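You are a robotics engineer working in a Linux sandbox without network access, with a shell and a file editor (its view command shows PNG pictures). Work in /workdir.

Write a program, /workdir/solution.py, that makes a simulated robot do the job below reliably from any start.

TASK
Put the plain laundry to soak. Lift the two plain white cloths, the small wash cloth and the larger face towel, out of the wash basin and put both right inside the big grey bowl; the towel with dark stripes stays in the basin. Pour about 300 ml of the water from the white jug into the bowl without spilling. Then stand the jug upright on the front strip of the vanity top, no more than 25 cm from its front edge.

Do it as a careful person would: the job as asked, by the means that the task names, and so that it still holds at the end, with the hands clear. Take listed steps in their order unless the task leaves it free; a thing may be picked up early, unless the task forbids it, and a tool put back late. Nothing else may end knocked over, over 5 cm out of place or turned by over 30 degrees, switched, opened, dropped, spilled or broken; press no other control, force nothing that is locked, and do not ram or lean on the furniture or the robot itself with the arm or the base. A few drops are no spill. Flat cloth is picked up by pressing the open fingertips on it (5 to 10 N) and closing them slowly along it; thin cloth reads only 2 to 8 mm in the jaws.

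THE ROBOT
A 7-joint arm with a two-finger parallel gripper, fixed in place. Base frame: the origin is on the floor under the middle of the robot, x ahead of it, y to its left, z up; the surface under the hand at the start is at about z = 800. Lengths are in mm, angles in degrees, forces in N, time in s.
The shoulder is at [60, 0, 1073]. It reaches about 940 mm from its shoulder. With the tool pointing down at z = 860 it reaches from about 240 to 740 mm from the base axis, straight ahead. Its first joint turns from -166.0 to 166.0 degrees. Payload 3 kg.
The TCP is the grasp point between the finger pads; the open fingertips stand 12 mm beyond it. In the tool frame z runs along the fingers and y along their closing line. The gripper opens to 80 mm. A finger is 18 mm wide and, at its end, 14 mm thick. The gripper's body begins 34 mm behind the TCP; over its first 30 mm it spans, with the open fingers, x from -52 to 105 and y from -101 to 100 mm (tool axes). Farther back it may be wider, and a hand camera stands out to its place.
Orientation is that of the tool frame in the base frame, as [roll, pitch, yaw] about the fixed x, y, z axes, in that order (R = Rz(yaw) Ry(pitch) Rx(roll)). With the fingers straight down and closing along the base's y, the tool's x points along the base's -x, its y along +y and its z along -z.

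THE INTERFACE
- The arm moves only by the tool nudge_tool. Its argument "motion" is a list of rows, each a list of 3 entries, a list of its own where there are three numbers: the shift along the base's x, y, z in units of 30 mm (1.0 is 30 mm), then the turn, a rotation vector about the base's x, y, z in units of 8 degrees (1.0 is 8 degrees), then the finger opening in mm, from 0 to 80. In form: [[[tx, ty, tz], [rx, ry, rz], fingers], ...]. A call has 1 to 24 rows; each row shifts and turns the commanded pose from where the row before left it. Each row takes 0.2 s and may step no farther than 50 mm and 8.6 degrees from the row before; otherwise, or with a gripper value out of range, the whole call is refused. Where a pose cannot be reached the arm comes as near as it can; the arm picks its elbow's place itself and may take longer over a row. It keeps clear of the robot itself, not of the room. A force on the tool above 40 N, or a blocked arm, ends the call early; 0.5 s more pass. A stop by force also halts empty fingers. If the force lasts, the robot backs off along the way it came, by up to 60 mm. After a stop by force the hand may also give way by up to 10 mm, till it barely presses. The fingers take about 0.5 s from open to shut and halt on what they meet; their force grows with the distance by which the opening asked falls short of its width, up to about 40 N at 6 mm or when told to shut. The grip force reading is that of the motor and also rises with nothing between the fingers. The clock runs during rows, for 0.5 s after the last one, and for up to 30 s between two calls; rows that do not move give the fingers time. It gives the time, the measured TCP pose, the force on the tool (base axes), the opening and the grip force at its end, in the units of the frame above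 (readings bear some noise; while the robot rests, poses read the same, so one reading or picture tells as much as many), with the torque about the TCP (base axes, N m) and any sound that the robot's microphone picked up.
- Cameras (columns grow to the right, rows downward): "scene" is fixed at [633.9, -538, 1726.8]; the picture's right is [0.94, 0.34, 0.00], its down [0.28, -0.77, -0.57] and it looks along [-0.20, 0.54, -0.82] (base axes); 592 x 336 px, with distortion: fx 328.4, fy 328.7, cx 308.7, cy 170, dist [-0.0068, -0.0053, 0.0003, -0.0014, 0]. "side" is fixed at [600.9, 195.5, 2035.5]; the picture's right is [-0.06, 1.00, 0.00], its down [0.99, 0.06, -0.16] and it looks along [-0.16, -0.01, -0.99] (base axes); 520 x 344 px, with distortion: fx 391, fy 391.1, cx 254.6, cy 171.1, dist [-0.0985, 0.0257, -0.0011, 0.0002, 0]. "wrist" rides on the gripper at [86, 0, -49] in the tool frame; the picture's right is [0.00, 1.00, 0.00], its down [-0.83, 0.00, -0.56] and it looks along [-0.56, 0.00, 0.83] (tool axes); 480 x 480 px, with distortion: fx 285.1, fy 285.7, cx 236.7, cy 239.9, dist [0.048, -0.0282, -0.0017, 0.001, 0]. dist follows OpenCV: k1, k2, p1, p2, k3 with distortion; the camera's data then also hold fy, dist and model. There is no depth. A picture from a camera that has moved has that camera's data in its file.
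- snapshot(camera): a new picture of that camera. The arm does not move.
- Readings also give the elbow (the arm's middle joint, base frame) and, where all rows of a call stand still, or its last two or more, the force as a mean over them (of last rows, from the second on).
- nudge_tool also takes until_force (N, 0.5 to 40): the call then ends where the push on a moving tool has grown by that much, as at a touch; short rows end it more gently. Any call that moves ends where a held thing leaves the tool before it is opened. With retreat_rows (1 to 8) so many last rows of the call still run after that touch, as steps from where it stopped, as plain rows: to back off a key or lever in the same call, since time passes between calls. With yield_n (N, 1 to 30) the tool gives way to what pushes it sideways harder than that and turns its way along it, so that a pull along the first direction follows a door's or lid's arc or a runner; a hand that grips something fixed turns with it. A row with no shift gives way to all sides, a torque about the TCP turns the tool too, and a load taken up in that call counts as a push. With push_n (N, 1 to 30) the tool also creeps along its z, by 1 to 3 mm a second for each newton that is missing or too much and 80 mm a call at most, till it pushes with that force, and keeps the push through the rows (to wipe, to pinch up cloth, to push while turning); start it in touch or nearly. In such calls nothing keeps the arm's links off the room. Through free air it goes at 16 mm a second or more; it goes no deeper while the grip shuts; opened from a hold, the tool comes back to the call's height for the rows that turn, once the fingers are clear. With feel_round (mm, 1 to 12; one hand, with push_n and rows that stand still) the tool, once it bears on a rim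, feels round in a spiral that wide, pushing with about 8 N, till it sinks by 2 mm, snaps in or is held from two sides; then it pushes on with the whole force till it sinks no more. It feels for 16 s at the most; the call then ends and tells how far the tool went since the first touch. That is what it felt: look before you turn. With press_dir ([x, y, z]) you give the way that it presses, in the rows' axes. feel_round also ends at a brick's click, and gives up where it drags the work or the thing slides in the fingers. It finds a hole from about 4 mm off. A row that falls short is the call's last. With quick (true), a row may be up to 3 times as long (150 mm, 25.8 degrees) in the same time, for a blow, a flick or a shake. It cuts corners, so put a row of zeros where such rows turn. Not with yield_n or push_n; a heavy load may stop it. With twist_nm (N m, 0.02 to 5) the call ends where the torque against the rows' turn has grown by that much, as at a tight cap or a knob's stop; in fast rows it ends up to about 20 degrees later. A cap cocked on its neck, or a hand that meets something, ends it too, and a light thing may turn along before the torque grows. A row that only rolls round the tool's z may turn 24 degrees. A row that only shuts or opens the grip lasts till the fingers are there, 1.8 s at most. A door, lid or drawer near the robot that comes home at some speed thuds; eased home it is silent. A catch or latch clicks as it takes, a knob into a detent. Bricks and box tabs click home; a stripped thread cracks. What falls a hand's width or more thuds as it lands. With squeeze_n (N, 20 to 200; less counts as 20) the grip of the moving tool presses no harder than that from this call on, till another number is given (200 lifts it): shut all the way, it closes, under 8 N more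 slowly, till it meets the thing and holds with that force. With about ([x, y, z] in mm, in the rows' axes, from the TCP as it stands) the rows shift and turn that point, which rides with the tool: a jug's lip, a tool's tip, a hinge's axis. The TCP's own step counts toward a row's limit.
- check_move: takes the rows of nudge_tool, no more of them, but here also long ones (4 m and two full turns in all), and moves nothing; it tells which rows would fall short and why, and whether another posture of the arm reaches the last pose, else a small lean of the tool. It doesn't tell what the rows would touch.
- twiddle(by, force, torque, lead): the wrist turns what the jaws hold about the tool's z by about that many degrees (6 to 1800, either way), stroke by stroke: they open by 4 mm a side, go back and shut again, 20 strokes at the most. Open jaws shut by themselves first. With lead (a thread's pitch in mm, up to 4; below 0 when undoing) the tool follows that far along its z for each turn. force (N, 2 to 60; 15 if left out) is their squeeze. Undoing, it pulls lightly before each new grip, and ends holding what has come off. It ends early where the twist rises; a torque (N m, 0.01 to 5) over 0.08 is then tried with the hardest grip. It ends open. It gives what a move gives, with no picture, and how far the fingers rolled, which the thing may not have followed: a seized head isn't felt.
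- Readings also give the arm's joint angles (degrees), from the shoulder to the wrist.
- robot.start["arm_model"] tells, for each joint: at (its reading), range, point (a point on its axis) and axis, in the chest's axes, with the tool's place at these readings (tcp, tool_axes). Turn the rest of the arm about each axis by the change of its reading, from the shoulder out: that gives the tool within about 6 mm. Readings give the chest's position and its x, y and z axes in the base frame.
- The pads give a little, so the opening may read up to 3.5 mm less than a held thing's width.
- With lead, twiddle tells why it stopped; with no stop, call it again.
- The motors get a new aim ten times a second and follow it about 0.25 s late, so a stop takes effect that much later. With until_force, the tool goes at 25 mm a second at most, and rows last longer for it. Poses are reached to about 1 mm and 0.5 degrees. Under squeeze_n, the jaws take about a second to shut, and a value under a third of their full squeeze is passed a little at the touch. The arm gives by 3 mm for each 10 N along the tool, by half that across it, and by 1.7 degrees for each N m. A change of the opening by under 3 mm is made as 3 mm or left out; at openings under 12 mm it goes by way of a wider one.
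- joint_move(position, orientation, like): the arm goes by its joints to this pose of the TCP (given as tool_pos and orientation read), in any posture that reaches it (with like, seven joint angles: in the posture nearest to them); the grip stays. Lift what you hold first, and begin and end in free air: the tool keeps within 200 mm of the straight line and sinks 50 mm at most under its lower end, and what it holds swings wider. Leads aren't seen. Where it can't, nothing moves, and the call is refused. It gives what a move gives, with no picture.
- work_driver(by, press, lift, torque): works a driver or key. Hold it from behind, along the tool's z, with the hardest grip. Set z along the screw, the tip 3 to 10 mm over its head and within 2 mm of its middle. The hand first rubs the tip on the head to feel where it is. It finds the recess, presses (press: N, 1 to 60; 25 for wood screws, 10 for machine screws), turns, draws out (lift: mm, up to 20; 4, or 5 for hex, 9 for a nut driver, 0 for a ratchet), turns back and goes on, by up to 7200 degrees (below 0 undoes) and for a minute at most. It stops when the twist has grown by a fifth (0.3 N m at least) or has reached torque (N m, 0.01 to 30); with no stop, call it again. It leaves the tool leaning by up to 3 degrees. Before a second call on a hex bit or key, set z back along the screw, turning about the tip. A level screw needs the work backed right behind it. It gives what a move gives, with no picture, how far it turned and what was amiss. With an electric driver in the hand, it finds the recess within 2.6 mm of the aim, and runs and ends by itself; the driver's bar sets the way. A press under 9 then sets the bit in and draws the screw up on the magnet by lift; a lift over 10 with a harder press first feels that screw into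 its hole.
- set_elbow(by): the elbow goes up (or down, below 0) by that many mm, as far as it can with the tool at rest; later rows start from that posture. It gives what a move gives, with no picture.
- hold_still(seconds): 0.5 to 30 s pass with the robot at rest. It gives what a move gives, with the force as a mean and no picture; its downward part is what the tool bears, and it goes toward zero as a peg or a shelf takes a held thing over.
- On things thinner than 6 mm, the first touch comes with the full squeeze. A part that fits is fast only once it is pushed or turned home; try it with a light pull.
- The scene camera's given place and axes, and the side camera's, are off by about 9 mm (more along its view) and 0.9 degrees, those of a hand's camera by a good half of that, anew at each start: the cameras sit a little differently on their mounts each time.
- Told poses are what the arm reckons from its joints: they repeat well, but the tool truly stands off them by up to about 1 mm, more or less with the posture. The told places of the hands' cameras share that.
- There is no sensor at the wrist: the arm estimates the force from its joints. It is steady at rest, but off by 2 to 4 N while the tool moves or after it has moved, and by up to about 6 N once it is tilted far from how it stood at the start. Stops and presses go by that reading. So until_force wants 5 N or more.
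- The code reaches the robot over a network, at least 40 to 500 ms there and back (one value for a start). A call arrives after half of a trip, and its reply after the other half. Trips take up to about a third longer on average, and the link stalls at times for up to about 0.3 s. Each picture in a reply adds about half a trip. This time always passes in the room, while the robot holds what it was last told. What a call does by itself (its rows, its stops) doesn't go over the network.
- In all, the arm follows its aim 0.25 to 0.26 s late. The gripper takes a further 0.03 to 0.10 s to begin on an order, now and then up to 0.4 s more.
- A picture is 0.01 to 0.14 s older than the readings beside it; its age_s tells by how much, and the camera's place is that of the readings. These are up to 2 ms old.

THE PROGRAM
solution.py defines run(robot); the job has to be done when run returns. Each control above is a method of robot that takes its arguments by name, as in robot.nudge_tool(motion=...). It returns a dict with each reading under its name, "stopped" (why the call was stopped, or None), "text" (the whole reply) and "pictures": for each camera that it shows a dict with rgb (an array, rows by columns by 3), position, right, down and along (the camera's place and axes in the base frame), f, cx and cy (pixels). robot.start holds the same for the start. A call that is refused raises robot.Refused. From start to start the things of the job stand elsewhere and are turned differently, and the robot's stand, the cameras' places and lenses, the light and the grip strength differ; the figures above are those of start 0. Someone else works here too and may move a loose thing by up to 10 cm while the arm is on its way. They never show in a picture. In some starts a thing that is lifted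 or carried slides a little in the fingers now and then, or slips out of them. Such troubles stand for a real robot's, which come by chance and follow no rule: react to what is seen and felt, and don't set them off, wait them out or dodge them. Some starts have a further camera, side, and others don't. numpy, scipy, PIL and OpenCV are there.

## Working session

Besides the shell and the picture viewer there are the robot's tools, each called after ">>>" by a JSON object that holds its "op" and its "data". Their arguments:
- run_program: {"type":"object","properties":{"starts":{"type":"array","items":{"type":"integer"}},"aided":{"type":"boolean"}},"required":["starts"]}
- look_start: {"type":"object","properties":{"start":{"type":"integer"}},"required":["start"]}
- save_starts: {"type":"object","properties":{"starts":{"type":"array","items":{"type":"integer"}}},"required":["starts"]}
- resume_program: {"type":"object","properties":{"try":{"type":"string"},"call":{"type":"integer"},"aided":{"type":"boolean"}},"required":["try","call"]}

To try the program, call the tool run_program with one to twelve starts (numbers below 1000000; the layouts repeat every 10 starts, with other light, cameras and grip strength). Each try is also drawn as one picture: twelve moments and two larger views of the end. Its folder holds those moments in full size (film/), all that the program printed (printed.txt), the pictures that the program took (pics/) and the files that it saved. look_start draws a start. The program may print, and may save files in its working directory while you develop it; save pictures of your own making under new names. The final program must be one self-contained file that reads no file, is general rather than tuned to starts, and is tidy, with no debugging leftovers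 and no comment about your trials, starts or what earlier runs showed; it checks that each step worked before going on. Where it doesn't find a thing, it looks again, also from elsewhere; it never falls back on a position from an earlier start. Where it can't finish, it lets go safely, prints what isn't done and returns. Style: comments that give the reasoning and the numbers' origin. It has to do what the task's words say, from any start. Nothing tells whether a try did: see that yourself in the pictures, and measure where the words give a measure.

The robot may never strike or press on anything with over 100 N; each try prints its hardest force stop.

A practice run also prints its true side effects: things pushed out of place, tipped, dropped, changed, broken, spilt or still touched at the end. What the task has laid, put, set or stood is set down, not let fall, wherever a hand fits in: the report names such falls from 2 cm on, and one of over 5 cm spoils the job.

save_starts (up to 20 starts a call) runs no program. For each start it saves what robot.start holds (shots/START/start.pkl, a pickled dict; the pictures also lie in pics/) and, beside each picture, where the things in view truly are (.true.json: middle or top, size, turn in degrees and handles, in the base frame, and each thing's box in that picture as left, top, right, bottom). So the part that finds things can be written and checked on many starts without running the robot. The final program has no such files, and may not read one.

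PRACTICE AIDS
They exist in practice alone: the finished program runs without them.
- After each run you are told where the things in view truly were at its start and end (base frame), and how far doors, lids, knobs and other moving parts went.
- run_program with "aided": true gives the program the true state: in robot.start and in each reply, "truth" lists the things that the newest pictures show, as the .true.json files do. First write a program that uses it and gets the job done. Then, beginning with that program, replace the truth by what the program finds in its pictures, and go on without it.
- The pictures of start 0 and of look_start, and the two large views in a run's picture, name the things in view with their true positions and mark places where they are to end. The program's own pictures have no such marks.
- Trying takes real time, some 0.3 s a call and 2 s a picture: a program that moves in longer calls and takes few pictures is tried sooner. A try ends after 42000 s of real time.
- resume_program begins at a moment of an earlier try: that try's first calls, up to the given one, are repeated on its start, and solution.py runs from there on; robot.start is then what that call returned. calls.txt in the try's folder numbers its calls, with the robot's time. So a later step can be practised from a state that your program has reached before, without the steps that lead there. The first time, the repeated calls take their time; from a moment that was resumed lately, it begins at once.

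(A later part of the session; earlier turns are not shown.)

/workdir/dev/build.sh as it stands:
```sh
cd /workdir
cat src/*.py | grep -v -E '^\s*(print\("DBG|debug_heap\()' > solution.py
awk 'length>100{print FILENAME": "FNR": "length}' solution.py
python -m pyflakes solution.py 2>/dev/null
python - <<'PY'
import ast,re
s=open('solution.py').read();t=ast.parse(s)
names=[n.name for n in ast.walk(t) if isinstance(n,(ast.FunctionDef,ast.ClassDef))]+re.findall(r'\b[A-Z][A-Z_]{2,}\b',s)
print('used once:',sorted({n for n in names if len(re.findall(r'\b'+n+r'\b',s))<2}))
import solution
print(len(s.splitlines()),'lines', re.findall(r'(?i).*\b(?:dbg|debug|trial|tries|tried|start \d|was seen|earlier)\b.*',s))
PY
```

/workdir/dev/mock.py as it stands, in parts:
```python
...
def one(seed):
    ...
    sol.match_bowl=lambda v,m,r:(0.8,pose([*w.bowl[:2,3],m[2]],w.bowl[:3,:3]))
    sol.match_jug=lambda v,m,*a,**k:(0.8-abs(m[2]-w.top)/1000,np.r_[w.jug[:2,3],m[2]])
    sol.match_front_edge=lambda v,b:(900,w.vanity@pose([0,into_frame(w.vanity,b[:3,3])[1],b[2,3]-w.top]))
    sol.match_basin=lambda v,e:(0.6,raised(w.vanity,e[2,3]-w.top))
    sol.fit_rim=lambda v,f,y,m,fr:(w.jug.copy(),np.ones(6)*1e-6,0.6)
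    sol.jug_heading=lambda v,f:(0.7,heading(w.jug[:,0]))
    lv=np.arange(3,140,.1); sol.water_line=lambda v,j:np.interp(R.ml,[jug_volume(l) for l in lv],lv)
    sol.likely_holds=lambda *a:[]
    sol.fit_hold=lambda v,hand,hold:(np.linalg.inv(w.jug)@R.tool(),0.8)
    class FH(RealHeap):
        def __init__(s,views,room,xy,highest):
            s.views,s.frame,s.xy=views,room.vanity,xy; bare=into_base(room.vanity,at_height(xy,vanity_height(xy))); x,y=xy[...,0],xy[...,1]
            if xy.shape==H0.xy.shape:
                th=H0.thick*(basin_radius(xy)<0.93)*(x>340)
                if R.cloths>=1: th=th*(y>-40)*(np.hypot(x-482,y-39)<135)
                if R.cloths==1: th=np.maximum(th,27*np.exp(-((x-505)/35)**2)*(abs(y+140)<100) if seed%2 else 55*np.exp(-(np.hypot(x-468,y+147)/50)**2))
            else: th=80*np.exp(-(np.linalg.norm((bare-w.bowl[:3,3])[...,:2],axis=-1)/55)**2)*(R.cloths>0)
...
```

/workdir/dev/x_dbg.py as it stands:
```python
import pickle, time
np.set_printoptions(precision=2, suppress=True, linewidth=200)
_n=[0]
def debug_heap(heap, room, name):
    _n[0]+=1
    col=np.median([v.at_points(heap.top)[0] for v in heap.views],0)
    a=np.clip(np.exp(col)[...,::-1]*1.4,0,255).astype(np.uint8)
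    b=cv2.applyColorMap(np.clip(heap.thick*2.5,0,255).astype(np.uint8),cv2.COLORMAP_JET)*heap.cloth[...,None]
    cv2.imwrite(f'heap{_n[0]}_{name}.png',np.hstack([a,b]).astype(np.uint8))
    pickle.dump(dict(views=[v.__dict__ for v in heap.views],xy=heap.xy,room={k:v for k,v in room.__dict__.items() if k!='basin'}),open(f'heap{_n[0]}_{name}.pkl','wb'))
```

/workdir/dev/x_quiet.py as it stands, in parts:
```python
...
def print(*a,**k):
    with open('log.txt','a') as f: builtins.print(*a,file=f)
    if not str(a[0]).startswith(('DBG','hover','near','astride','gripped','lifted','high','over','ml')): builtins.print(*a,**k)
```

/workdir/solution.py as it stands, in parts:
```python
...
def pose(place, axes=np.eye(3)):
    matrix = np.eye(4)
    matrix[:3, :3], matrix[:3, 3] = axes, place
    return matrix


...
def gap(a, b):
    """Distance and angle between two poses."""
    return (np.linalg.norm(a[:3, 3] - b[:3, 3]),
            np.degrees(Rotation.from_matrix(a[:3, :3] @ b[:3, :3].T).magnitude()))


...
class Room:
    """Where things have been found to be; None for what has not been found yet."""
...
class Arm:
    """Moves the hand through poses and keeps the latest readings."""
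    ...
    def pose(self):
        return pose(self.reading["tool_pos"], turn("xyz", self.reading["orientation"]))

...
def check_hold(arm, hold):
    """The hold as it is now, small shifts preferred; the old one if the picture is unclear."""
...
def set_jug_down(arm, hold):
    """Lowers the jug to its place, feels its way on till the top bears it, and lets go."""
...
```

```bash
cd /workdir && sed -n 900,1310p solution.py
```

```text
        self.opening = float(opening)
        self.reading = self.robot.nudge_tool(motion=[[[0, 0, 0], [0, 0, 0], self.opening]],
                                             **options)

    def at_ease(self, bearing):
        """A pose high over the top at which every joint is near the middle of its range."""
        return pose(ring(450.0, bearing, self.room.top + 330), leaning(0, 0, bearing + 45))

    def route(self, goal):
        """Stops that lead to goal through free air, straight or over a higher level, or None."""
        here = self.pose
        plans = [between(here, goal, steps=3)]
        for level in (max(here[2, 3], goal[2, 3]), self.room.top + 280, self.room.top + 400):
            plans.append([raised(p, max(level - p[2, 3], 0)) for p in (here, goal)] + [goal])
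        plans.append([raised(here, max(self.room.top + 230 - here[2, 3], 0)),
                      self.at_ease(self.bearing((here + goal)[:, 3] / 2)), goal])
        spare, gaps = self.rehearse(plans, steps=12)
        for stops, degrees, free in zip(plans, spare, gaps):
            # Near something already, the way need only not lead nearer.
            if degrees > 2 and free[-1] > 10 and free.min() > min(20, free[0] - 3, free[-1] - 3):
                return [goal] if stops is plans[0] else stops
        return None

    def travel(self, goal, **pace):
        """Goes to goal through free air; False if there is no way or it was not reached."""
        stops = self.route(goal)
        return stops is not None and self.move(stops, **pace) and gap(self.pose, goal)[0] < 10

    def look(self, target, distance, yaw, slant, sideways=0.0):
        """A picture of target from the place asked for or one near it; None if out of reach."""
        for swing, nearer in ((0, 1), (25, 1), (-25, 1), (0, 0.85), (50, 1), (-50, 1)):
            if self.travel(look_pose(target, distance * nearer, yaw + swing, slant, sideways)):
                view = self.picture()
                self.unwind()
                return view
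        return None

    def unwind(self):
        """Going to and fro slowly winds joints 1 and 3 against each other, till one meets its
        limit. This takes the posture with the same hand pose and the elbow upright again."""
        joints = easy = np.array([self.reading["joint angles"]], float)
        if abs(joints[0, 2]) < 30:
            return
        for keep in [0.7] * 40 + [1] * 3:
            easy, _ = self.model.step(easy * [1, 1, keep, 1, 1, 1, 1], self.pose[None])
        if self.model.gaps(np.linspace(joints[0], easy[0], 12), self.room).min() > 60:
            with suppress(self.robot.Refused):      # then it is tried again at the next look
                self.reading = self.robot.joint_move(
                    position=self.reading["tool_pos"], orientation=self.reading["orientation"],
                    like=easy[0].tolist())


# ------------------------------------------------------------------------------------------
# Step 1: survey
# ------------------------------------------------------------------------------------------

# Outline scores: things in plain view reach 0.7 to 0.9, clutter stays under 0.4.
FOUND = 0.5


def find_bowl(arm):
    """Looks down into the bowl, first where it was last seen. Gives that view."""
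    room = arm.room

    def guesses():
        if room.bowl is not None:
            yield room.bowl[:3, 3]
        for camera in ("scene", "side"):
            if camera in arm.robot.start["pictures"]:
                score, bowl = match_bowl([arm.picture(camera)], [350, 0, room.top], 650)
                if score > FOUND:
                    yield bowl[:3, 3]
        yield from ring(520.0, [0, -45, 45, -90, 90], room.top)     # sweep the whole reach

    for place in guesses():
        for _ in range(2):
            view = arm.look(place + [0, 0, 60], 520, arm.bearing(place), 15)
            score, bowl = match_bowl([view], place, 300) if view else (0, None)
            if score < FOUND:
                break
            if np.linalg.norm(bowl[:3, 3] - place) < 110:
                room.bowl = bowl
                return view
            place = bowl[:3, 3]             # seen at the picture's side: look straight at it
    raise GiveUp("the grey bowl was not found")


def aim_scene_camera(arm, view):
    """Corrects the fixed camera's aim so that it shows the bowl where the hand camera found it."""
    bowl = arm.room.bowl[:3, 3]
    for _ in range(3):
        score, seen = match_bowl([view], bowl, 110)
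        if score < FOUND:
            return
        rays = into_frame(view.pose, np.array([seen[:3, 3], bowl]) + [0, 0, BOWL_HEIGHT])
        arm.scene_mount[3:] += np.degrees(np.cross(*rays) / np.linalg.norm(rays, axis=1).prod())
        view.remount(arm.scene_mount)


def follow_bowl(arm):
    """Notes any move of the bowl, and tells whether there was one. It goes by the fixed camera,
    which is good to 10 mm, as a load blocks the view of the hand's."""
    room = arm.room
    score, now = match_bowl([arm.picture("scene")], room.bowl[:3, 3], 130)
    moved = score > 0.4 and flat_distance(now, room.bowl) > 15      # 0.4: the arm hides a part
    if moved:
        room.bowl = now
    return moved


def find_vanity(arm, views):
    """Looks along the top beside the bowl till front edge and basin are both seen."""
    room = arm.room
    for along in (430, 250, 650, -430):
        _, edge = match_front_edge(views, room.bowl)
        view = arm.look(into_base(edge, [330, along, 0]), 640, heading(edge[:, 0]), 25)
        if view:
            views.append(view)
            if place_vanity(room, views):
                return
    raise GiveUp("the vanity's front edge and basin were not found")


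def place_vanity(room, views):
    length, edge = match_front_edge(views, room.bowl)
    score, vanity = match_basin(views[1:], edge)
    found = length > 400 and score > 0.2    # the basin's rim is faint, white on white
    if found:
        room.vanity = vanity
    return found


def spot_jug(arm, view, near, reach):
    """The jug's foot if the view shows its rim over a free part of the top, else None.
    Till the camera is calibrated, its error and the top's add up to 25 mm in height."""
    room = arm.room

    def free(places):
        local = into_frame(room.vanity, places)[..., :2]
        return ((local[..., 0] > 0) & (basin_radius(local) > 1)
                & (outside_bowl(room.bowl, places) > 30))

    score, foot = max((match_jug([view], [*near[:2], room.top + off], reach, 2.0, free)
                       for off in ([0] if arm.mount.any() else range(-24, 25, 8))),
                      key=lambda match: match[0])
    return foot if score > FOUND else None


def search_jug(arm):
    """Looks down on the front of the top, stretch by stretch."""
    for along in (0, -220, 200, -600):
        place = into_base(arm.room.vanity, [170, along, 70])
        view = arm.look(place, 500, arm.bearing(place), 15)
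        foot = spot_jug(arm, view, place, 330) if view else None
        if foot is not None:
            return foot
    raise GiveUp("the white jug was not found standing on the top")


def measure_jug(arm, foot, calibrate=False):
    """Looks into the jug from several sides. Notes its pose and gives the millilitres in it."""
    room = arm.room
    # (distance, side, slant): at a slant of 27 degrees the far wall shows down to the bottom.
    stations = [(240, -50, 27), (240, 60, 27)]
    if calibrate:
        stations = [(430, 0, 12), (280, -45, 50), (240, -80, 27), (250, 20, 0), (240, 130, 27)]
    for attempt in range(4):
        foot = at_height(foot[:2], room.top)
        room.jug = pose(foot) if room.jug is None else pose(foot, room.jug[:3, :3])
        views = [arm.look(foot + [0, 0, 100], distance, arm.bearing(foot) + side + 15 * attempt,
                          slant) for distance, side, slant in stations]
        views = [view for view in views if view]
        feet = [spot_jug(arm, view, foot, 130) for view in views]
        if len(views) >= max(2, len(stations) - 1) and all(f is not None for f in feet):
            yaw, mount = 0.0, arm.mount
            for _ in range(2):          # the second fit knows where the spout is
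                jug, mount, share = fit_rim(views, feet, yaw, mount, calibrate)
                score, yaw = jug_heading(views, jug[:3, 3])
                jug, feet = pose(jug[:3, 3], turn("z", yaw)), [jug[:3, 3]] * len(views)
            levels = [water_line(view, jug) for view in views
                      if abs(view.pose[2, 2] + np.cos(np.radians(27))) < 0.03]
            levels = [level for level in levels if level is not None]
            # Had it been moved between the views, one of them would not show the fitted rim.
            if share > 0.15 and score > 0.3 and levels and np.ptp(levels) < 3:
                room.jug, arm.mount = jug, mount
                return jug_volume(np.mean(levels))
        foot = search_jug(arm)
    raise GiveUp("the jug and its water level could not be measured")


def follow_jug(arm):
    """Makes sure by a glance that the jug still stands where the arm's paths allow for it."""
    foot = arm.room.jug[:3, 3]
    view = arm.look(foot + [0, 0, 100], 400, arm.bearing(foot), 20)
    seen = spot_jug(arm, view, foot, 130) if view else None
    if seen is None or np.linalg.norm(seen - foot) > 8:
        measure_jug(arm, search_jug(arm) if seen is None else seen)


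def survey(arm):
    room = arm.room
    views, overview = [find_bowl(arm)], arm.picture("scene")
    find_vanity(arm, views)
    foot = spot_jug(arm, views[-1], into_base(room.vanity, [170, 0, 0]), 400)
    measure_jug(arm, search_jug(arm) if foot is None else foot, calibrate=True)
    # The jug's foot tells the top's height; with that and the camera's true mounting, the
    # first pictures give bowl and vanity to a few millimetres.
    room.top = room.jug[2, 3]
    for view in views:
        view.remount(arm.mount)
    _, room.bowl = match_bowl(views[:1], [*room.bowl[:2, 3], room.top], 40)
    if not place_vanity(room, views):
        find_vanity(arm, views)
    aim_scene_camera(arm, overview)


# ------------------------------------------------------------------------------------------
# Step 2: laundry
# ------------------------------------------------------------------------------------------

CARRY_HEIGHT = 440.0    # a towel held near its middle hangs 200 mm; the bowl is 150 high
CLOTH_OPENING = 70.0
CLOTH_BITE = 28.0       # the TCP goes this far into a heap: deep enough for its top piece only
STRIPED_SIDE = 100.0    # the crumpled striped towel reaches no farther to the side of its stripes,
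STRIPED_END = 210.0     # and no farther than this along its length
PILE_HEIGHTS = 55.0, 85.0   # to which one cloth, and two, pile up under the fingers
SWINGS = 0, 18, -18     # a second look is taken from a side, where gloss and shadows differ


def scan(arm, middle, half, highest, distance, yaw, slant):
    """The heap round a place in the vanity frame, from four views set in a diamond."""
    target = into_base(arm.room.vanity, middle)
    for swing in SWINGS:
        views = [arm.look(target + ring(ahead, yaw + swing), distance, yaw + swing, slant, sideways)
                 for ahead, sideways in ((-75, 0), (0, 13), (60, 0), (0, -13))]
        if all(views):
            return Heap(views, arm.room, grid(middle[:2], half, CELL), highest)
    raise GiveUp("the hand camera could not get a view of the laundry")


def scan_basin(arm, swing):
    """The heap in the basin and the place of the stripes on it."""
    for further in SWINGS:
        heap = scan(arm, [*BASIN_MIDDLE, -80], BASIN_HALF + 40, 110, 460,
                    heading(arm.room.vanity[:, 0]) + swing + further, 28)
        stripes = heap.stripes()
        if stripes is not None:
            return heap, stripes
    raise GiveUp("the striped towel is not to be seen in the basin")


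def scan_way(arm, swing):
    """What lies between basin and bowl, seen from the basin's side, in under the bowl's rim."""
    bowl = into_frame(arm.room.vanity, arm.room.bowl[:3, 3])[:2]
    middle = at_height((bowl + BASIN_MIDDLE) / 2, 0.0)
    yaw = arm.bearing(into_base(arm.room.vanity, middle)) + np.copysign(80, bowl[1])
    return scan(arm, middle, 210, 100, 400, yaw + swing, 15)


def scan_bowl(arm, swing):
    """The heap in the bowl. Aiming 60 mm beyond its middle keeps it out from behind the fingers."""
    bearing = arm.bearing(arm.room.bowl[:, 3]) + swing
    target = arm.room.bowl[:3, 3] + ring(60.0, bearing, 40.0)
    return scan(arm, into_frame(arm.room.vanity, target), 260, 200, 500, bearing, 14)


def plan_pinch(arm, heap, spot):
    """Poses high up, above the spot, and in the cloth; None if out of reach. The fingers should
    close across a ridge and get well into it, but never astride the bowl's rim; the hand leans
    where reach or a wall call for that."""
    room, bearing = arm.room, arm.bearing(spot)
    high = spot + ring(120.0, heading(room.bowl[:3, 3] - spot))
    high[2] = room.top + CARRY_HEIGHT
    # Held up this high, the hand cannot point straight down beyond 560 mm from the shoulder.
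    stretch = max(np.linalg.norm((high - arm.model.points[0])[:2]) - 530, 0) / 5
    tips = np.array([[x, side * (CLOTH_OPENING / 2 + y), FINGERTIP]
                     for side, x, y in product((-1, 1), (-9, 9), (0, 14))])
    leans = [(0, 0), (0, 36), *product((0, 40, -40, 180), (12, 24)),
             *product((90, -90, 135, -135), [12])]
    plans, costs = [], []
    for (side, lean), spin in product(leans, range(-90, 181, 15)):
        axes = leaning(bearing + side, lean, bearing + spin)
        ends = spot + tips @ axes.T
        ground = room.ground(ends)
        if room.ground(spot) - ground.min() > BOWL_HEIGHT / 2:
            continue
        # Thin cloth is pressed against the ground: the way down ends by force, 3 mm before this.
        bite = min(CLOTH_BITE, (ends[:, 2] - ground).min() / -axes[2, 2] + 3)
        if bite < -FINGERTIP - 10:      # a fingertip would bear on something beside the cloth
            continue
        pinch = pose(spot + bite * axes[:, 2], axes)
        plans.append([pose(high, leaning(arm.bearing(high), stretch, bearing + spin)),
                      pinch @ pose([0, 0, -120]), pinch])
        ridge = spot[2] - heap.top[heap.cells(ends)][:, 2].mean()
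        costs.append(0.25 * lean + abs(spin - 30) / 30 - 2 * bite - ridge)
    if not plans:
        return None
    rated = arm.rate(plans, costs)
    if rated.min() > arm.rate(plans, costs, with_jug=False).min() + 12:
        move_jug_aside(arm, spot)
        rated = arm.rate(plans, costs)
    return plans[rated.argmin()] if np.isfinite(rated.min()) else None


def pads_bare(arm):
    """Whether the hand camera sees both pads of the open hand. They are black, about 0.4 times as
    bright as the rest of the picture; cloth over them is at least as bright as that."""
    view = arm.picture()
    faces = list(product([(-5, 40), (0, 40), (5, 40), (9, 43), (9, 47)], (-6, -2, 2, 6)))
    pads = [[[x, side * y, z] for (x, y), z in faces] for side in (-1, 1)]
    light = np.median(view.at_points(into_base(arm.pose, pads))[0].mean(-1), axis=1)
    return np.exp(light.max() - np.median(view.log.mean(-1))) < 0.67


def leave_cloth(arm, over):
    """Opens the hand and draws it out of the bowl. A fold may stay hooked on a pad's shoulder; a
    twist at the rim's height sheds it. Only high up does the hand turn aside, so that a fold
    hooked unseen slides off by its own weight while it still hangs inside."""
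    arm.grip(CLOTH_OPENING)
    arm.opening = 80.0
    clear = raised(over, BOWL_HEIGHT + 20 - CARRY_HEIGHT)
    arm.move([clear], mm=28)
    for twist in (60, -60, 120, -120):
        if pads_bare(arm):
            break
        arm.travel(clear @ pose([0, 0, 0], turn("z", twist)))
    arm.move([over], mm=28)


def lay_cloth(arm, height):
    """Lowers the hanging cloth into the bowl's middle till the TCP is that high over its bottom,
    and lets go. False if the cloth was lost on the way."""
    for _ in range(3):
        low = arm.room.bowl[:3, 3] + [0, 0, height]
        spins = arm.bearing(low) + np.arange(-90, 181, 15)
        plans = [[raised(p, arm.room.top + CARRY_HEIGHT - low[2]), p]
                 for p in (pose(low, leaning(0, 0, spin)) for spin in spins)]
        over, down = plans[arm.choose(plans, abs(spins - split_pose(arm.pose)[6]) / 10,
                                      "lay the cloth down")]
        arrived = arm.move([over], mm=32)
        if not arm.holding:
            return False
        if arrived and not follow_bowl(arm):
            break
    else:
        raise GiveUp("the way of the cloth was blocked")
    if arm.move([raised(down, 25)], mm=28):
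        arm.move([down], until_force=10)
    if arm.holding and gap(arm.pose, down)[0] > 45:
        raise GiveUp("the cloth could not be lowered")
    leave_cloth(arm, over)
    return True


def carry_cloth(arm, heap, spots, height):
    """Takes the cloth into the bowl, by the first of the spots that is within reach. False if it
    was missed or slipped on the way."""
    plan = next(filter(None, (plan_pinch(arm, heap, spot) for spot in spots)), None)
    if plan is None:
        return False
    high, above, pinch = plan
    arm.opening = CLOTH_OPENING
    if not arm.travel(high):
        raise GiveUp("there is no free way to the cloth")
    if arm.move([above, pinch @ pose([0, 0, -22])], mm=32):
        arm.move([pinch], until_force=7)
        arm.grip(0)
        arm.way_back = [high, above, pinch]
    arm.move([above, high] if arm.holding else [above], mm=28)
    if arm.holding:
        arm.reading = arm.robot.hold_still(seconds=1.0)     # the wet cloth drips into the basin
        if lay_cloth(arm, height):
            return True
    arm.grip(80)
    return False


def move_laundry(arm):
    """Carries plain cloth till none is seen in the basin, on the way, or over the bowl's rim.
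    Counting trips would not do, as one pinch may take both cloths."""
    room = arm.room
    heap, stripes = scan_basin(arm, 0)
    # The plain cloths lie on the side where the heap reaches farthest from the stripes.
    far_end = heap.top[heap.cloth][heap.away_from(stripes)[heap.cloth].argmax()]
    plain_side = ring(1.0, heading(far_end - stripes))

    def plain_spots(heap):
        beyond = (((heap.top - stripes) @ plain_side > STRIPED_SIDE)
                  | (heap.away_from(stripes) > STRIPED_END))
        return heap.spots_within(beyond & (outside_bowl(room.bowl, heap.top) > 15))

    pile, misses, swing = PILE_HEIGHTS[0], 0, 0
    for _ in range(8):
        spots = plain_spots(heap)
        if not spots:
            find_bowl(arm)
            heap = scan_way(arm, swing)
            spots = plain_spots(heap)
        if not spots:
            heap = scan_bowl(arm, swing)
            spots = heap.spots_over_rim(room.bowl)
            soaking = heap.cloth & (outside_bowl(room.bowl, heap.top) < 0)
            if not spots and soaking.any():
                return
        if spots and carry_cloth(arm, heap, spots, pile):
            pile = PILE_HEIGHTS[1]
        else:
            misses += 1
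            swing = SWINGS[misses % len(SWINGS)]
        follow_jug(arm)
        heap, stripes = scan_basin(arm, swing)
```

```bash
cd /workdir && sed -n 1310,1571p solution.py; sed -i 's/^    sol.fit_hold=lambda/    sol.likely_holds=lambda *a:[]\n    sol.fit_hold=lambda/' dev/mock.py; cat src/*.py dev/x_dbg.py > dev/sol.py; time python dev/mock.py 0 30
```

```text
        heap, stripes = scan_basin(arm, swing)
    raise GiveUp("the plain cloths could not all be got into the bowl")


# ------------------------------------------------------------------------------------------
# Step 3: water
# ------------------------------------------------------------------------------------------

WANTED = 300.0
LIP = np.array([JUG_RIM + SPOUT, 0.0, JUG_HEIGHT])
JUG_OPENING = 36.0      # leaves 16 mm to each side of the wall, and 10 mm to the handle
JUG_BITES = 24.0, 14.0  # 24 leaves 8 mm from rim to hand; 14 lets the hand overhang the bowl
JUG_SQUEEZE = 30.0      # N, five times its weight: a harder grip jolts the water if the jug shifts
FULL_SQUEEZE = 200.0    # this value lifts the limit
LIFT_PACE = 8.0         # mm a row: a full jug comes off the top at no more than 40 mm a second
OVER_BOWL = BOWL_HEIGHT + 28.0      # the jug's lowest point keeps this high to clear the bowl
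STRIP_MIDDLE = 125.0    # of the 250 mm front strip: jug and handle are then wholly within it
CARRY_PACE = {"mm": 25, "degrees": 5}   # gentle enough for the water to slosh by a few mm only
# The jug's gauge: the millilitres that stay in it at a tilt. They follow from its cone, with the
# water standing 4 to 8 mm over the lip when it stops running.
STAYS, AT_TILT = [0, 66, 132, 208, 343, 600, 1000], [84.0, 77.1, 71.3, 65.3, 58.8, 47.0, 25.0]


def rim_grip(bite, side, flip):
    """The hand's pose in the jug frame. The round handle would swivel between flat pads, and
    the body is too wide for the jaws, so they take the wall from above, beside the handle. There
    the inner finger stays dry, and the weight bears on the pads' faces rather than on friction."""
    azimuth = 180 + 22 * side
    cone = np.degrees(np.arctan(JUG_SLOPE))
    height = JUG_HEIGHT - bite
    return pose(ring(JUG_INSIDE + JUG_SLOPE * height + JUG_WALL / 2, azimuth, height),
                turn("z", azimuth) @ turn("y", cone) @ turn("z", 90 * flip) @ DOWN)


def pouring(room, aim, tilt):
    """The jug's pose with its lip over the bowl's middle and its bottom just clear of the rim."""
    axes = turn("z", aim) @ turn("y", tilt)
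    lip_over_bottom = max((axes @ (LIP - [JUG_INSIDE + JUG_WALL, 0, 0]))[2], 0)
    lip = room.bowl[:3, 3] + [0, 0, OVER_BOWL + lip_over_bottom]
    return pose(lip - axes @ LIP, axes)


def plan_pour(arm, tilt):
    """The grip, and the direction to pour in, that suit the arm best from taking to tilting."""
    room = arm.room
    options, plans, costs = [], [], []
    for bite, side, flip, aim in product(JUG_BITES, (1, -1), (1, -1), range(0, 360, 20)):
        grip = rim_grip(bite, side, flip)
        taking = [raised(room.jug, by) @ grip for by in (130, 0, OVER_BOWL)]
        tilting = [pouring(room, aim, share * tilt) @ grip for share in (0, 0.5, 1)]
        options.append((grip, aim))
        plans.append(taking + tilting)
        costs.append(abs(split_pose(tilting[0])[6] - split_pose(taking[0])[6]) / 15 - 2 * bite)
    best = arm.choose(plans, costs, "take the jug and tilt it over the bowl", with_jug=False)
    return options[best]


def check_hold(arm, hold):
    """The hold as it is now, small shifts preferred; the old one if the picture is unclear."""
    view = arm.picture()
    seen, share = max((fit_hold(view, arm.pose, guess)
                       for guess in [hold, *likely_holds(view, arm.pose, hold)]),
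                      key=lambda fit: fit[1] - 0.003 * sum(gap(fit[0], hold)))
    return seen if share > 0.45 else hold


def firmly_held(arm, hold, grip):
    """Whether the pads still lie flat on the wall, and with most of their length under the rim."""
    slid, turned = gap(hold, grip)
    return arm.holding and arm.width < 8 and slid < 15 and turned < 15


def ease_open(arm):
    """Opens in two stages: a pad that leaves it at full speed can take a light jug along."""
    for opening in (12.0, JUG_OPENING):
        if arm.opening < opening:
            arm.grip(opening)


def release_jug(arm, hold):
    """Opens the fingers, and tells whether the jug stayed as it stood. Settling moves it by
    3 mm and leaves its edges as clear as they were; going along with a finger moves it by 16."""
    hold, before = fit_hold(arm.picture(), arm.pose, hold)
    ease_open(arm)
    seen, after = fit_hold(arm.picture(), arm.pose, hold)
    return after > 0.75 * before and gap(seen, hold)[0] < 8


def set_jug_down(arm, hold):
    """Lowers the jug to its place, feels its way on till the top bears it, and lets go."""
    for _ in range(3):
        if not arm.holding:
            break
        stand = arm.room.jug @ hold
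        if arm.move([raised(stand, 15)], mm=20, degrees=5):
            arm.move([raised(stand, -40)], mm=3, until_force=7)
        if not release_jug(arm, hold):
            print("The jug has not come free of the fingers; it is set down anew.")
            arm.grip(0, squeeze_n=JUG_SQUEEZE)
            hold = check_hold(arm, hold)
    ease_open(arm)
    arm.move([raised(arm.pose, 90)], mm=20, squeeze_n=FULL_SQUEEZE)
    arm.opening = 80.0


def take_jug(arm, grip, lift):
    """Grips the jug and lifts it by that much. Gives the hold as the camera then sees it, or
    None, with the jug standing and the hand clear, if it was not there or did not stay firm."""
    room = arm.room
    hold, hand = grip, room.jug @ grip
    if not arm.travel(raised(hand, 130)):
        raise GiveUp("there is no free way to the jug")
    foot = spot_jug(arm, arm.picture(), room.jug[:3, 3], 130)
    if foot is None or np.linalg.norm(foot - room.jug[:3, 3]) > 7:
        return None
    arm.opening = JUG_OPENING
    # From 10 mm over the rim on, a touch can only mean that the jug is not where it was seen.
    if (arm.move([raised(hand, max(JUG_BITES) + FINGERTIP + 10)], mm=25)
            and arm.move([hand], until_force=8)):
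        hold, share = fit_hold(arm.picture(), arm.pose, grip)
        if share > 0.4 and gap(hold, grip)[0] < 8:
            arm.grip(0, squeeze_n=JUG_SQUEEZE)
            arm.way_back = [raised(hand, by) for by in (200, 45, -5)]
            lifted = arm.holding and arm.move([raised(hand, lift)], mm=LIFT_PACE)
            hold = check_hold(arm, hold)
            if lifted and firmly_held(arm, hold, grip):
                return hold
            print("The jug did not stay firm in the fingers; it is taken anew.")
    set_jug_down(arm, hold)
    return None


def stand_jug(arm, hold, level, abreast):
    """Carries the jug at a level over the top, and stands it in the middle of the front strip,
    as nearly abreast of a place as it can."""
    room = arm.room
    if not arm.holding:
        set_jug_down(arm, hold)
        return
    # If it has slid in the fingers, it is first brought upright and back up to that level.
    hold = check_hold(arm, hold)
    hanging = arm.pose @ np.linalg.inv(hold)
    upright = pose([*hanging[:2, 3], room.top + level], turn("z", heading(hanging[:, 0]))) @ hold
    along = into_frame(room.vanity, abreast)[1]
    jugs, costs = [], []
    for shift, spin in product(range(-120, 241, 40), range(-90, 91, 30)):
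        foot = into_base(room.vanity, [STRIP_MIDDLE, along + shift, 0])
        if outside_bowl(room.bowl, foot) > HANDLE_OUT + 40:
            jugs.append(pose(foot, turn("z", spin) @ room.jug[:3, :3]))
            costs.append(abs(shift) / 20 + abs(spin) / 15)
    best = arm.choose([[raised(jug, by) @ hold for by in (level, 0, 90)] for jug in jugs], costs,
                      "stand the jug on the front strip", with_jug=False)
    if not arm.move([upright, raised(jugs[best], level) @ hold], **CARRY_PACE) and arm.holding:
        raise GiveUp("the jug's way to the front strip was blocked")
    room.jug = jugs[best]
    set_jug_down(arm, check_hold(arm, hold))


def tilt_over_bowl(arm, grip, hold, aim, tilt):
    """Carries the jug over the bowl, pours, and rights it. Gives the hold, and whether it has
    poured: it does not if the jug has slid so far from the intended grip as to need a new one."""
    room = arm.room
    start = pouring(room, aim, 0) @ hold
    if not arm.move([raised(arm.pose, start[2, 3] - arm.pose[2, 3]), start], **CARRY_PACE):
        return hold, False
    hold = check_hold(arm, hold)
    if not firmly_held(arm, hold, grip):
        return hold, False
    arm.grip(0, squeeze_n=FULL_SQUEEZE)         # tilted, the jug's weight twists it on the pads
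    follow_bowl(arm)

    def tilt_through(first, last, per_row):
        return arm.move([pouring(room, aim, angle) @ hold for angle in np.linspace(
            first, last, int(abs(last - first) / per_row) + 2)[1:]], **CARRY_PACE)

    # Briskly till shortly before the water reaches the lip, then at 6 degrees a second, which
    # keeps the stream under 130 ml a second and within the spout. The last degrees are a move of
    # their own: it starts from the measured pose, and so takes out the arm's give.
    first_drop = np.interp(np.interp(-tilt, np.negative(AT_TILT), STAYS) + WANTED, STAYS, AT_TILT)
    poured = (tilt_through(0, first_drop - 9, 4) and tilt_through(first_drop - 9, tilt - 2, 1.2)
              and tilt_through(tilt - 2, tilt, 1.2))
    if poured:
        arm.reading = arm.robot.hold_still(seconds=3.5)     # the stream dies away
    reached = np.degrees(np.arccos(min((arm.pose @ np.linalg.inv(hold))[2, 2], 1)))
    if arm.holding and not tilt_through(reached, 0, 4.5) and arm.holding:
        raise GiveUp("the jug could not be righted")
    return hold, poured and arm.holding


def move_jug_aside(arm, spot):
    """Clears the forearm's way to a spot in the basin: 180 mm along the front strip, on the side
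    away from the bowl, is wider than half the forearm and the jug with its handle."""
    room = arm.room
    side = np.sign((spot - room.bowl[:3, 3]) @ room.vanity[:3, 1])
    for _ in range(3):
        hold = take_jug(arm, plan_pour(arm, 0)[0], 20)
        if hold is not None:
            stand_jug(arm, hold, 20, spot + 180 * side * room.vanity[:3, 1])
        measure_jug(arm, room.jug[:3, 3])
        if hold is not None:
            return


def pour_water(arm):
    """Pours, stands the jug and looks into it, till the wanted amount is out of it and it is on
    the front strip. Finding its rim, round and at the right height, shows that it is upright."""
    room = arm.room
    full = measure_jug(arm, room.jug[:3, 3])
    tilt, more = np.interp(full - WANTED, STAYS, AT_TILT), 1.0
    for _ in range(6):
        follow_bowl(arm)
        grip, aim = plan_pour(arm, tilt)
        hold, poured = take_jug(arm, grip, OVER_BOWL), False
        if hold is not None:
            if tilt > 0:
                hold, poured = tilt_over_bowl(arm, grip, hold, aim, tilt)
            stand_jug(arm, hold, OVER_BOWL, room.jug[:3, 3])
        left = measure_jug(arm, room.jug[:3, 3])
        from_edge = into_frame(room.vanity, room.jug[:3, 3])[0]
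        print(f"{full - left:.0f} of the jug's {full:.0f} ml are poured, "
              f"and it stands {from_edge:.0f} mm from the front edge.")
        if full - left > WANTED - 30:           # 30 ml are twice the error of the readings
            tilt = 0.0
            if abs(from_edge - STRIP_MIDDLE) < STRIP_MIDDLE - JUG_RIM:
                return
        elif poured:
            # A short pour need not mean that the gauge is off, and too much cannot be taken back.
            # So the first top-up goes just one degree (12 ml) farther, and each next twice that.
            tilt, more = tilt + more, min(2 * more, 4.0)
    raise GiveUp("six goes with the jug were not enough")


# ------------------------------------------------------------------------------------------
# The job
# ------------------------------------------------------------------------------------------

def let_go(arm):
    """Puts what is still held back where it was taken, and lifts the hand clear of everything."""
    if arm.holding:
        high, above, down = arm.way_back
        upright = pose([*arm.pose[:2, 3], max(arm.pose[2, 3], high[2, 3])], high[:3, :3])
        if arm.move([upright, high, above], **CARRY_PACE):
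            arm.move([down], until_force=8)
        else:                           # blocked: set it down on whatever is underneath
            arm.move([raised(arm.pose, arm.room.top - arm.pose[2, 3])], until_force=8)
        ease_open(arm)
        arm.move([arm.pose @ pose([0, 0, -90])], mm=20)
    arm.travel(arm.at_ease(arm.bearing(arm.pose[:, 3])))


def run(robot):
    arm = Arm(robot, Room())
    still_to_do = ["the plain cloths into the bowl", "300 ml poured, the jug on the front strip"]
    try:
        survey(arm)
        move_laundry(arm)
        print("The plain cloths are in the bowl, and the striped towel is still in the basin.")
        del still_to_do[0]
        pour_water(arm)
    except (GiveUp, robot.Refused) as reason:
        print(f"Not done or not confirmed: {'; '.join(still_to_do)}. Reason: {reason}.")
    let_go(arm)
True 0 yaw 14 sh [-265. -390.  263.] jug [202.  95.   0.] 38 t 261 gap 8@250 spare 20 (2, 44) ['nolook[430, 12]@6'] 
30 of 30 mean t 227.51999999999802 spare<1: 0
real	2m12.035s
user	4m18.596s
sys	0m0.245s
```

```bash
cd /workdir && bash dev/build.sh && cp solution.py dev/final_e.py && cp -r src dev/src_e && ls runs | tail -22 && ls runs/049*/ runs/049*/pics | head -40 && cat dev/state.py && tail -30 runs/048_start131/calls.txt | cut -c1-200
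```

```text
used once: ['INTER_CUBIC', 'INTER_LINEAR', 'INTER_NEAREST', 'TM_CCORR']
1571 lines ['            with suppress(self.robot.Refused):      # then it is tried again at the next look', '    # From 10 mm over the rim on, a touch can only mean that the jug is not where it was seen.']
042_start40
042_start41
042_start42
042_start46
042_start47
042_start49
043_start130
043_start131
043_start132
043_start133
043_start134
043_start135
043_start136
043_start137
043_start138
043_start139
044_start130
045_start130
046_start131
048_start131
049_start131
050_start131
runs/049_start131/:
calls.txt
film
film.png
pics
printed.txt
solution.py

runs/049_start131/pics:
122_scene.json
122_scene.png
123_wrist.json
123_wrist.png
125_wrist.json
125_wrist.png
127_wrist.json
127_wrist.png
129_wrist.json
129_wrist.png
import sys,pickle,numpy as np
S=pickle.load(open(f'/workdir/dev/cache/{sys.argv[1]}.pkl','rb'))
print('STATE =',{k:np.asarray(v).tolist() for k,v in S.items()})
print('''
def restored(robot):
    arm = Arm(robot, Room()); room = arm.room
    arm.mount = np.array(STATE["mount"]); room.top = STATE["top"]
    room.vanity, room.bowl, room.jug = (np.array(STATE[k]) for k in ("vanity", "bowl", "jug"))
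    arm.opening = 0.0 if arm.width < 20 else 80.0
    return arm
''')
84 140.4 s nudge_tool
85 140.6 s snapshot
86 142.4 s nudge_tool
87 142.6 s snapshot
88 145.9 s nudge_tool
89 151.0 s nudge_tool
90 156.5 s nudge_tool
91 160.7 s hold_still
92 160.8 s snapshot
93 166.5 s nudge_tool
94 166.7 s snapshot
95 171.4 s nudge_tool
96 171.6 s snapshot
97 174.6 s nudge_tool
98 176.9 s nudge_tool
99 177.9 s nudge_tool
100 179.6 s nudge_tool
101 182.5 s nudge_tool
102 182.6 s snapshot
103 186.6 s nudge_tool
104 186.8 s snapshot
105 189.1 s nudge_tool
106 189.3 s snapshot
107 191.2 s nudge_tool
108 191.4 s snapshot
109 194.2 s nudge_tool
110 194.4 s snapshot
111 198.9 s nudge_tool
112 199.0 s snapshot
113 201.1 s joint_move
```

```bash
cd /workdir && cat runs/049_start131/printed.txt | head -20; cat runs/049_start131/pics/123_wrist.json; cat dev/u9.py | head -40
```

```text
start 07:41 {'time': 176.9, 'tool_pos': [393.3, -220.7, 951.9], 'orientation': [173.8, -1.4, 177.0], 'wrist_force': [0.9, -1.6, -0.2], 'ft_torque': [0.11, 0.29, 0.12], 'width': 2.6, 'grasp_force': 24.8, 'stopped': "stopped in row 7: the force on the tool changed by as much as was asked; the commanded pose now lies on the row's line, as far along as the tool got"}
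    [{'name': 'white jug', 'centre': [389.0, -180.0, 877.0], 'size': [161.0, 120.0, 145.0], 'yaw': -104.0, 'tilt': 2, 'foot_top_z': [801.0, 952.0]}]
open12 07:48 {'time': 178.9, 'tool_pos': [393.0, -219.6, 952.1], 'orientation': [174.3, -1.2, 176.9], 'wrist_force': [1.3, 0.0, -0.9], 'ft_torque': [0.05, 0.29, 0.04], 'width': 11.8, 'grasp_force': 0.0, 'stopped': None}
    [{'name': 'white jug', 'centre': [389.0, -178.0, 876.0], 'size': [161.0, 120.0, 145.0], 'yaw': -105.0, 'tilt': 0, 'foot_top_z': [803.0, 948.0]}]
open36 07:53 {'time': 180.2, 'tool_pos': [393.0, -219.6, 952.1], 'orientation': [174.3, -1.2, 176.9], 'wrist_force': [1.4, -0.1, -0.9], 'ft_torque': [0.04, 0.29, 0.04], 'width': 35.8, 'grasp_force': 0.0, 'stopped': None}
    [{'name': 'white jug', 'centre': [389.0, -178.0, 876.0], 'size': [161.0, 120.0, 145.0], 'yaw': -105.0, 'tilt': 0, 'foot_top_z': [803.0, 948.0]}]
rise 07:58 {'time': 181.7, 'tool_pos': [392.8, -220.0, 1005.8], 'orientation': [174.3, -1.2, 176.9], 'wrist_force': [0.8, -0.1, -1.1], 'ft_torque': [-0.08, 0.27, -0.07], 'width': 35.8, 'grasp_force': 0.0, 'stopped': None}
    [{'name': 'white jug', 'centre': [389.0, -178.0, 876.0], 'size': [161.0, 120.0, 145.0], 'yaw': -105.0, 'tilt': 0, 'foot_top_z': [803.0, 948.0]}]
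{"position": [308.2, -222.3, 1003.0], "right": [0.0537, 0.9928, 0.1074], "down": [0.8355, -0.1035, 0.5396], "along": [0.5468, 0.0607, -0.8351], "f": 285.1, "cx": 236.7, "cy": 239.9, "fy": 285.7, "dist": [0.048, -0.0282, -0.0017, 0.001, 0], "model": "radial", "age_s": 0.116}from u6 import *
def one(r):
    f,g,k,m=r;v=View(load(f),m);h=hand_of(v);hold,b=fit_hold(v,h,rim_grip(*g));o=[]
    for off in([0,15,0,0,0,0],[0,-15,0,0,0,0],[0,15,0,-6,0,0],[0,-15,0,6,0,0],[0,3,0,-1,0,0],[0,-3,0,1,0,0],[3,2,-1,1,1.5,0],[-3,-2,1,-1,-1.5,0],[0,5,0,2,0,0],[0,0,0,0,0,0]):
        H0=hold@offset_pose(off);s,a=fit_hold(v,h,H0);o.append(a/b if gap(s,H0)[0]<8 else 0)
    return o
if __name__=='__main__':
    import multiprocessing as mp
    with mp.Pool() as p: r=np.array(p.map(one,[x for x in H if x[2]=='astride']))
    print(len(r));print('accepted',(r>0.75).sum(0),(r>0.7).sum(0));print(np.percentile(r,[0,5,50,95,100],axis=0))
    m=H[-1][3];hold=np.array([[-0.2019, 0.9747, 0.096, -56.4409], [0.9792, 0.199, 0.0391, -14.5325], [0.0191, 0.1019, -0.9946, 146.9786], [0.0, 0.0, 0.0, 1.0]])
    for f in('049_start131/pics/123','049_start131/pics/127','050_start131/pics/123'):
        v=View(load(f'/workdir/runs/{f}_wrist.png'),m);print(f,fit_hold(v,hand_of(v),hold)[1])
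```

```bash
cd /workdir && cat > dev/v1.py <<'E'
import sys,json,pickle,time; sys.path.insert(0,'/workdir')
from solution import *
from PIL import Image
def load(f):
    d=json.load(open(f[:-4]+'.json')); d['rgb']=np.array(Image.open(f).convert('RGB')); return d
S=pickle.load(open('dev/cache/043_start131.pkl','rb'))
class R:
    class Refused(Exception): pass
    start=pickle.load(open('shots/1/start.pkl','rb'))
    def __init__(s,pics): s.p=iter(pics)
    def snapshot(s,camera): return {'pictures':{camera:load(next(s.p))}}
    def nudge_tool(s,motion,**k):
        print('nudge',len(motion),motion[-1],k)
        return dict(s.start,tool_pos=[393.0,-219.6,952.1],orientation=[174.3,-1.2,176.9],width=max(motion[-1][2],2.6),stopped=None)
hold=np.array([[-0.2019, 0.9747, 0.096, -56.4409], [0.9792, 0.199, 0.0391, -14.5325], [0.0191, 0.1019, -0.9946, 146.9786], [0.0, 0.0, 0.0, 1.0]])
P='runs/049_start131/pics/%d_wrist.png'
r=R([P%123,P%123,P%127]); a=Arm(r,Room()); a.mount=np.array(S['mount']); a.opening=0.
a.reading=dict(r.start,tool_pos=[393.3,-220.7,951.9],orientation=[173.8,-1.4,177.0],width=2.6)
t=time.process_time(); h=check_hold(a,hold); print(time.process_time()-t,gap(h,hold),(a.pose@np.linalg.inv(h)).round(2))
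a.room.jug=a.pose@np.linalg.inv(h)
t=time.process_time(); set_jug_down(a,h); print(time.process_time()-t)
E
python dev/v1.py
```

```text
0.8239981120000001 (np.float64(0.511037862870555), np.float64(0.7302244466365355)) [[ 2.5000e-01 -9.7000e-01  0.0000e+00  3.9300e+02]
 [ 9.7000e-01  2.5000e-01 -2.0000e-02 -1.5966e+02]
 [ 2.0000e-02  1.0000e-02  1.0000e+00  8.0647e+02]
 [ 0.0000e+00  0.0000e+00  0.0000e+00  1.0000e+00]]
nudge 1 [[1.8947806286936005e-15, 0.0, 0.5], [-9.93923337957349e-17, 8.681558071380856e-17, -4.989091984292009e-16], 0.0] {}
nudge 14 [[0.0007142857142866888, -0.0026190476190474025, -0.09571428571428744], [0.004552954814100526, 0.0015425704219996952, 0.0007912122123676355], 0.0] {'until_force': 7}
nudge 1 [[0, 0, 0], [0, 0, 0], 12.0] {}
nudge 1 [[0, 0, 0], [0, 0, 0], 36.0] {}
nudge 5 [[0.0, 0.0, 0.6], [0.0, 0.0, 0.0], 36.0] {'squeeze_n': 200.0}
0.309009077
```

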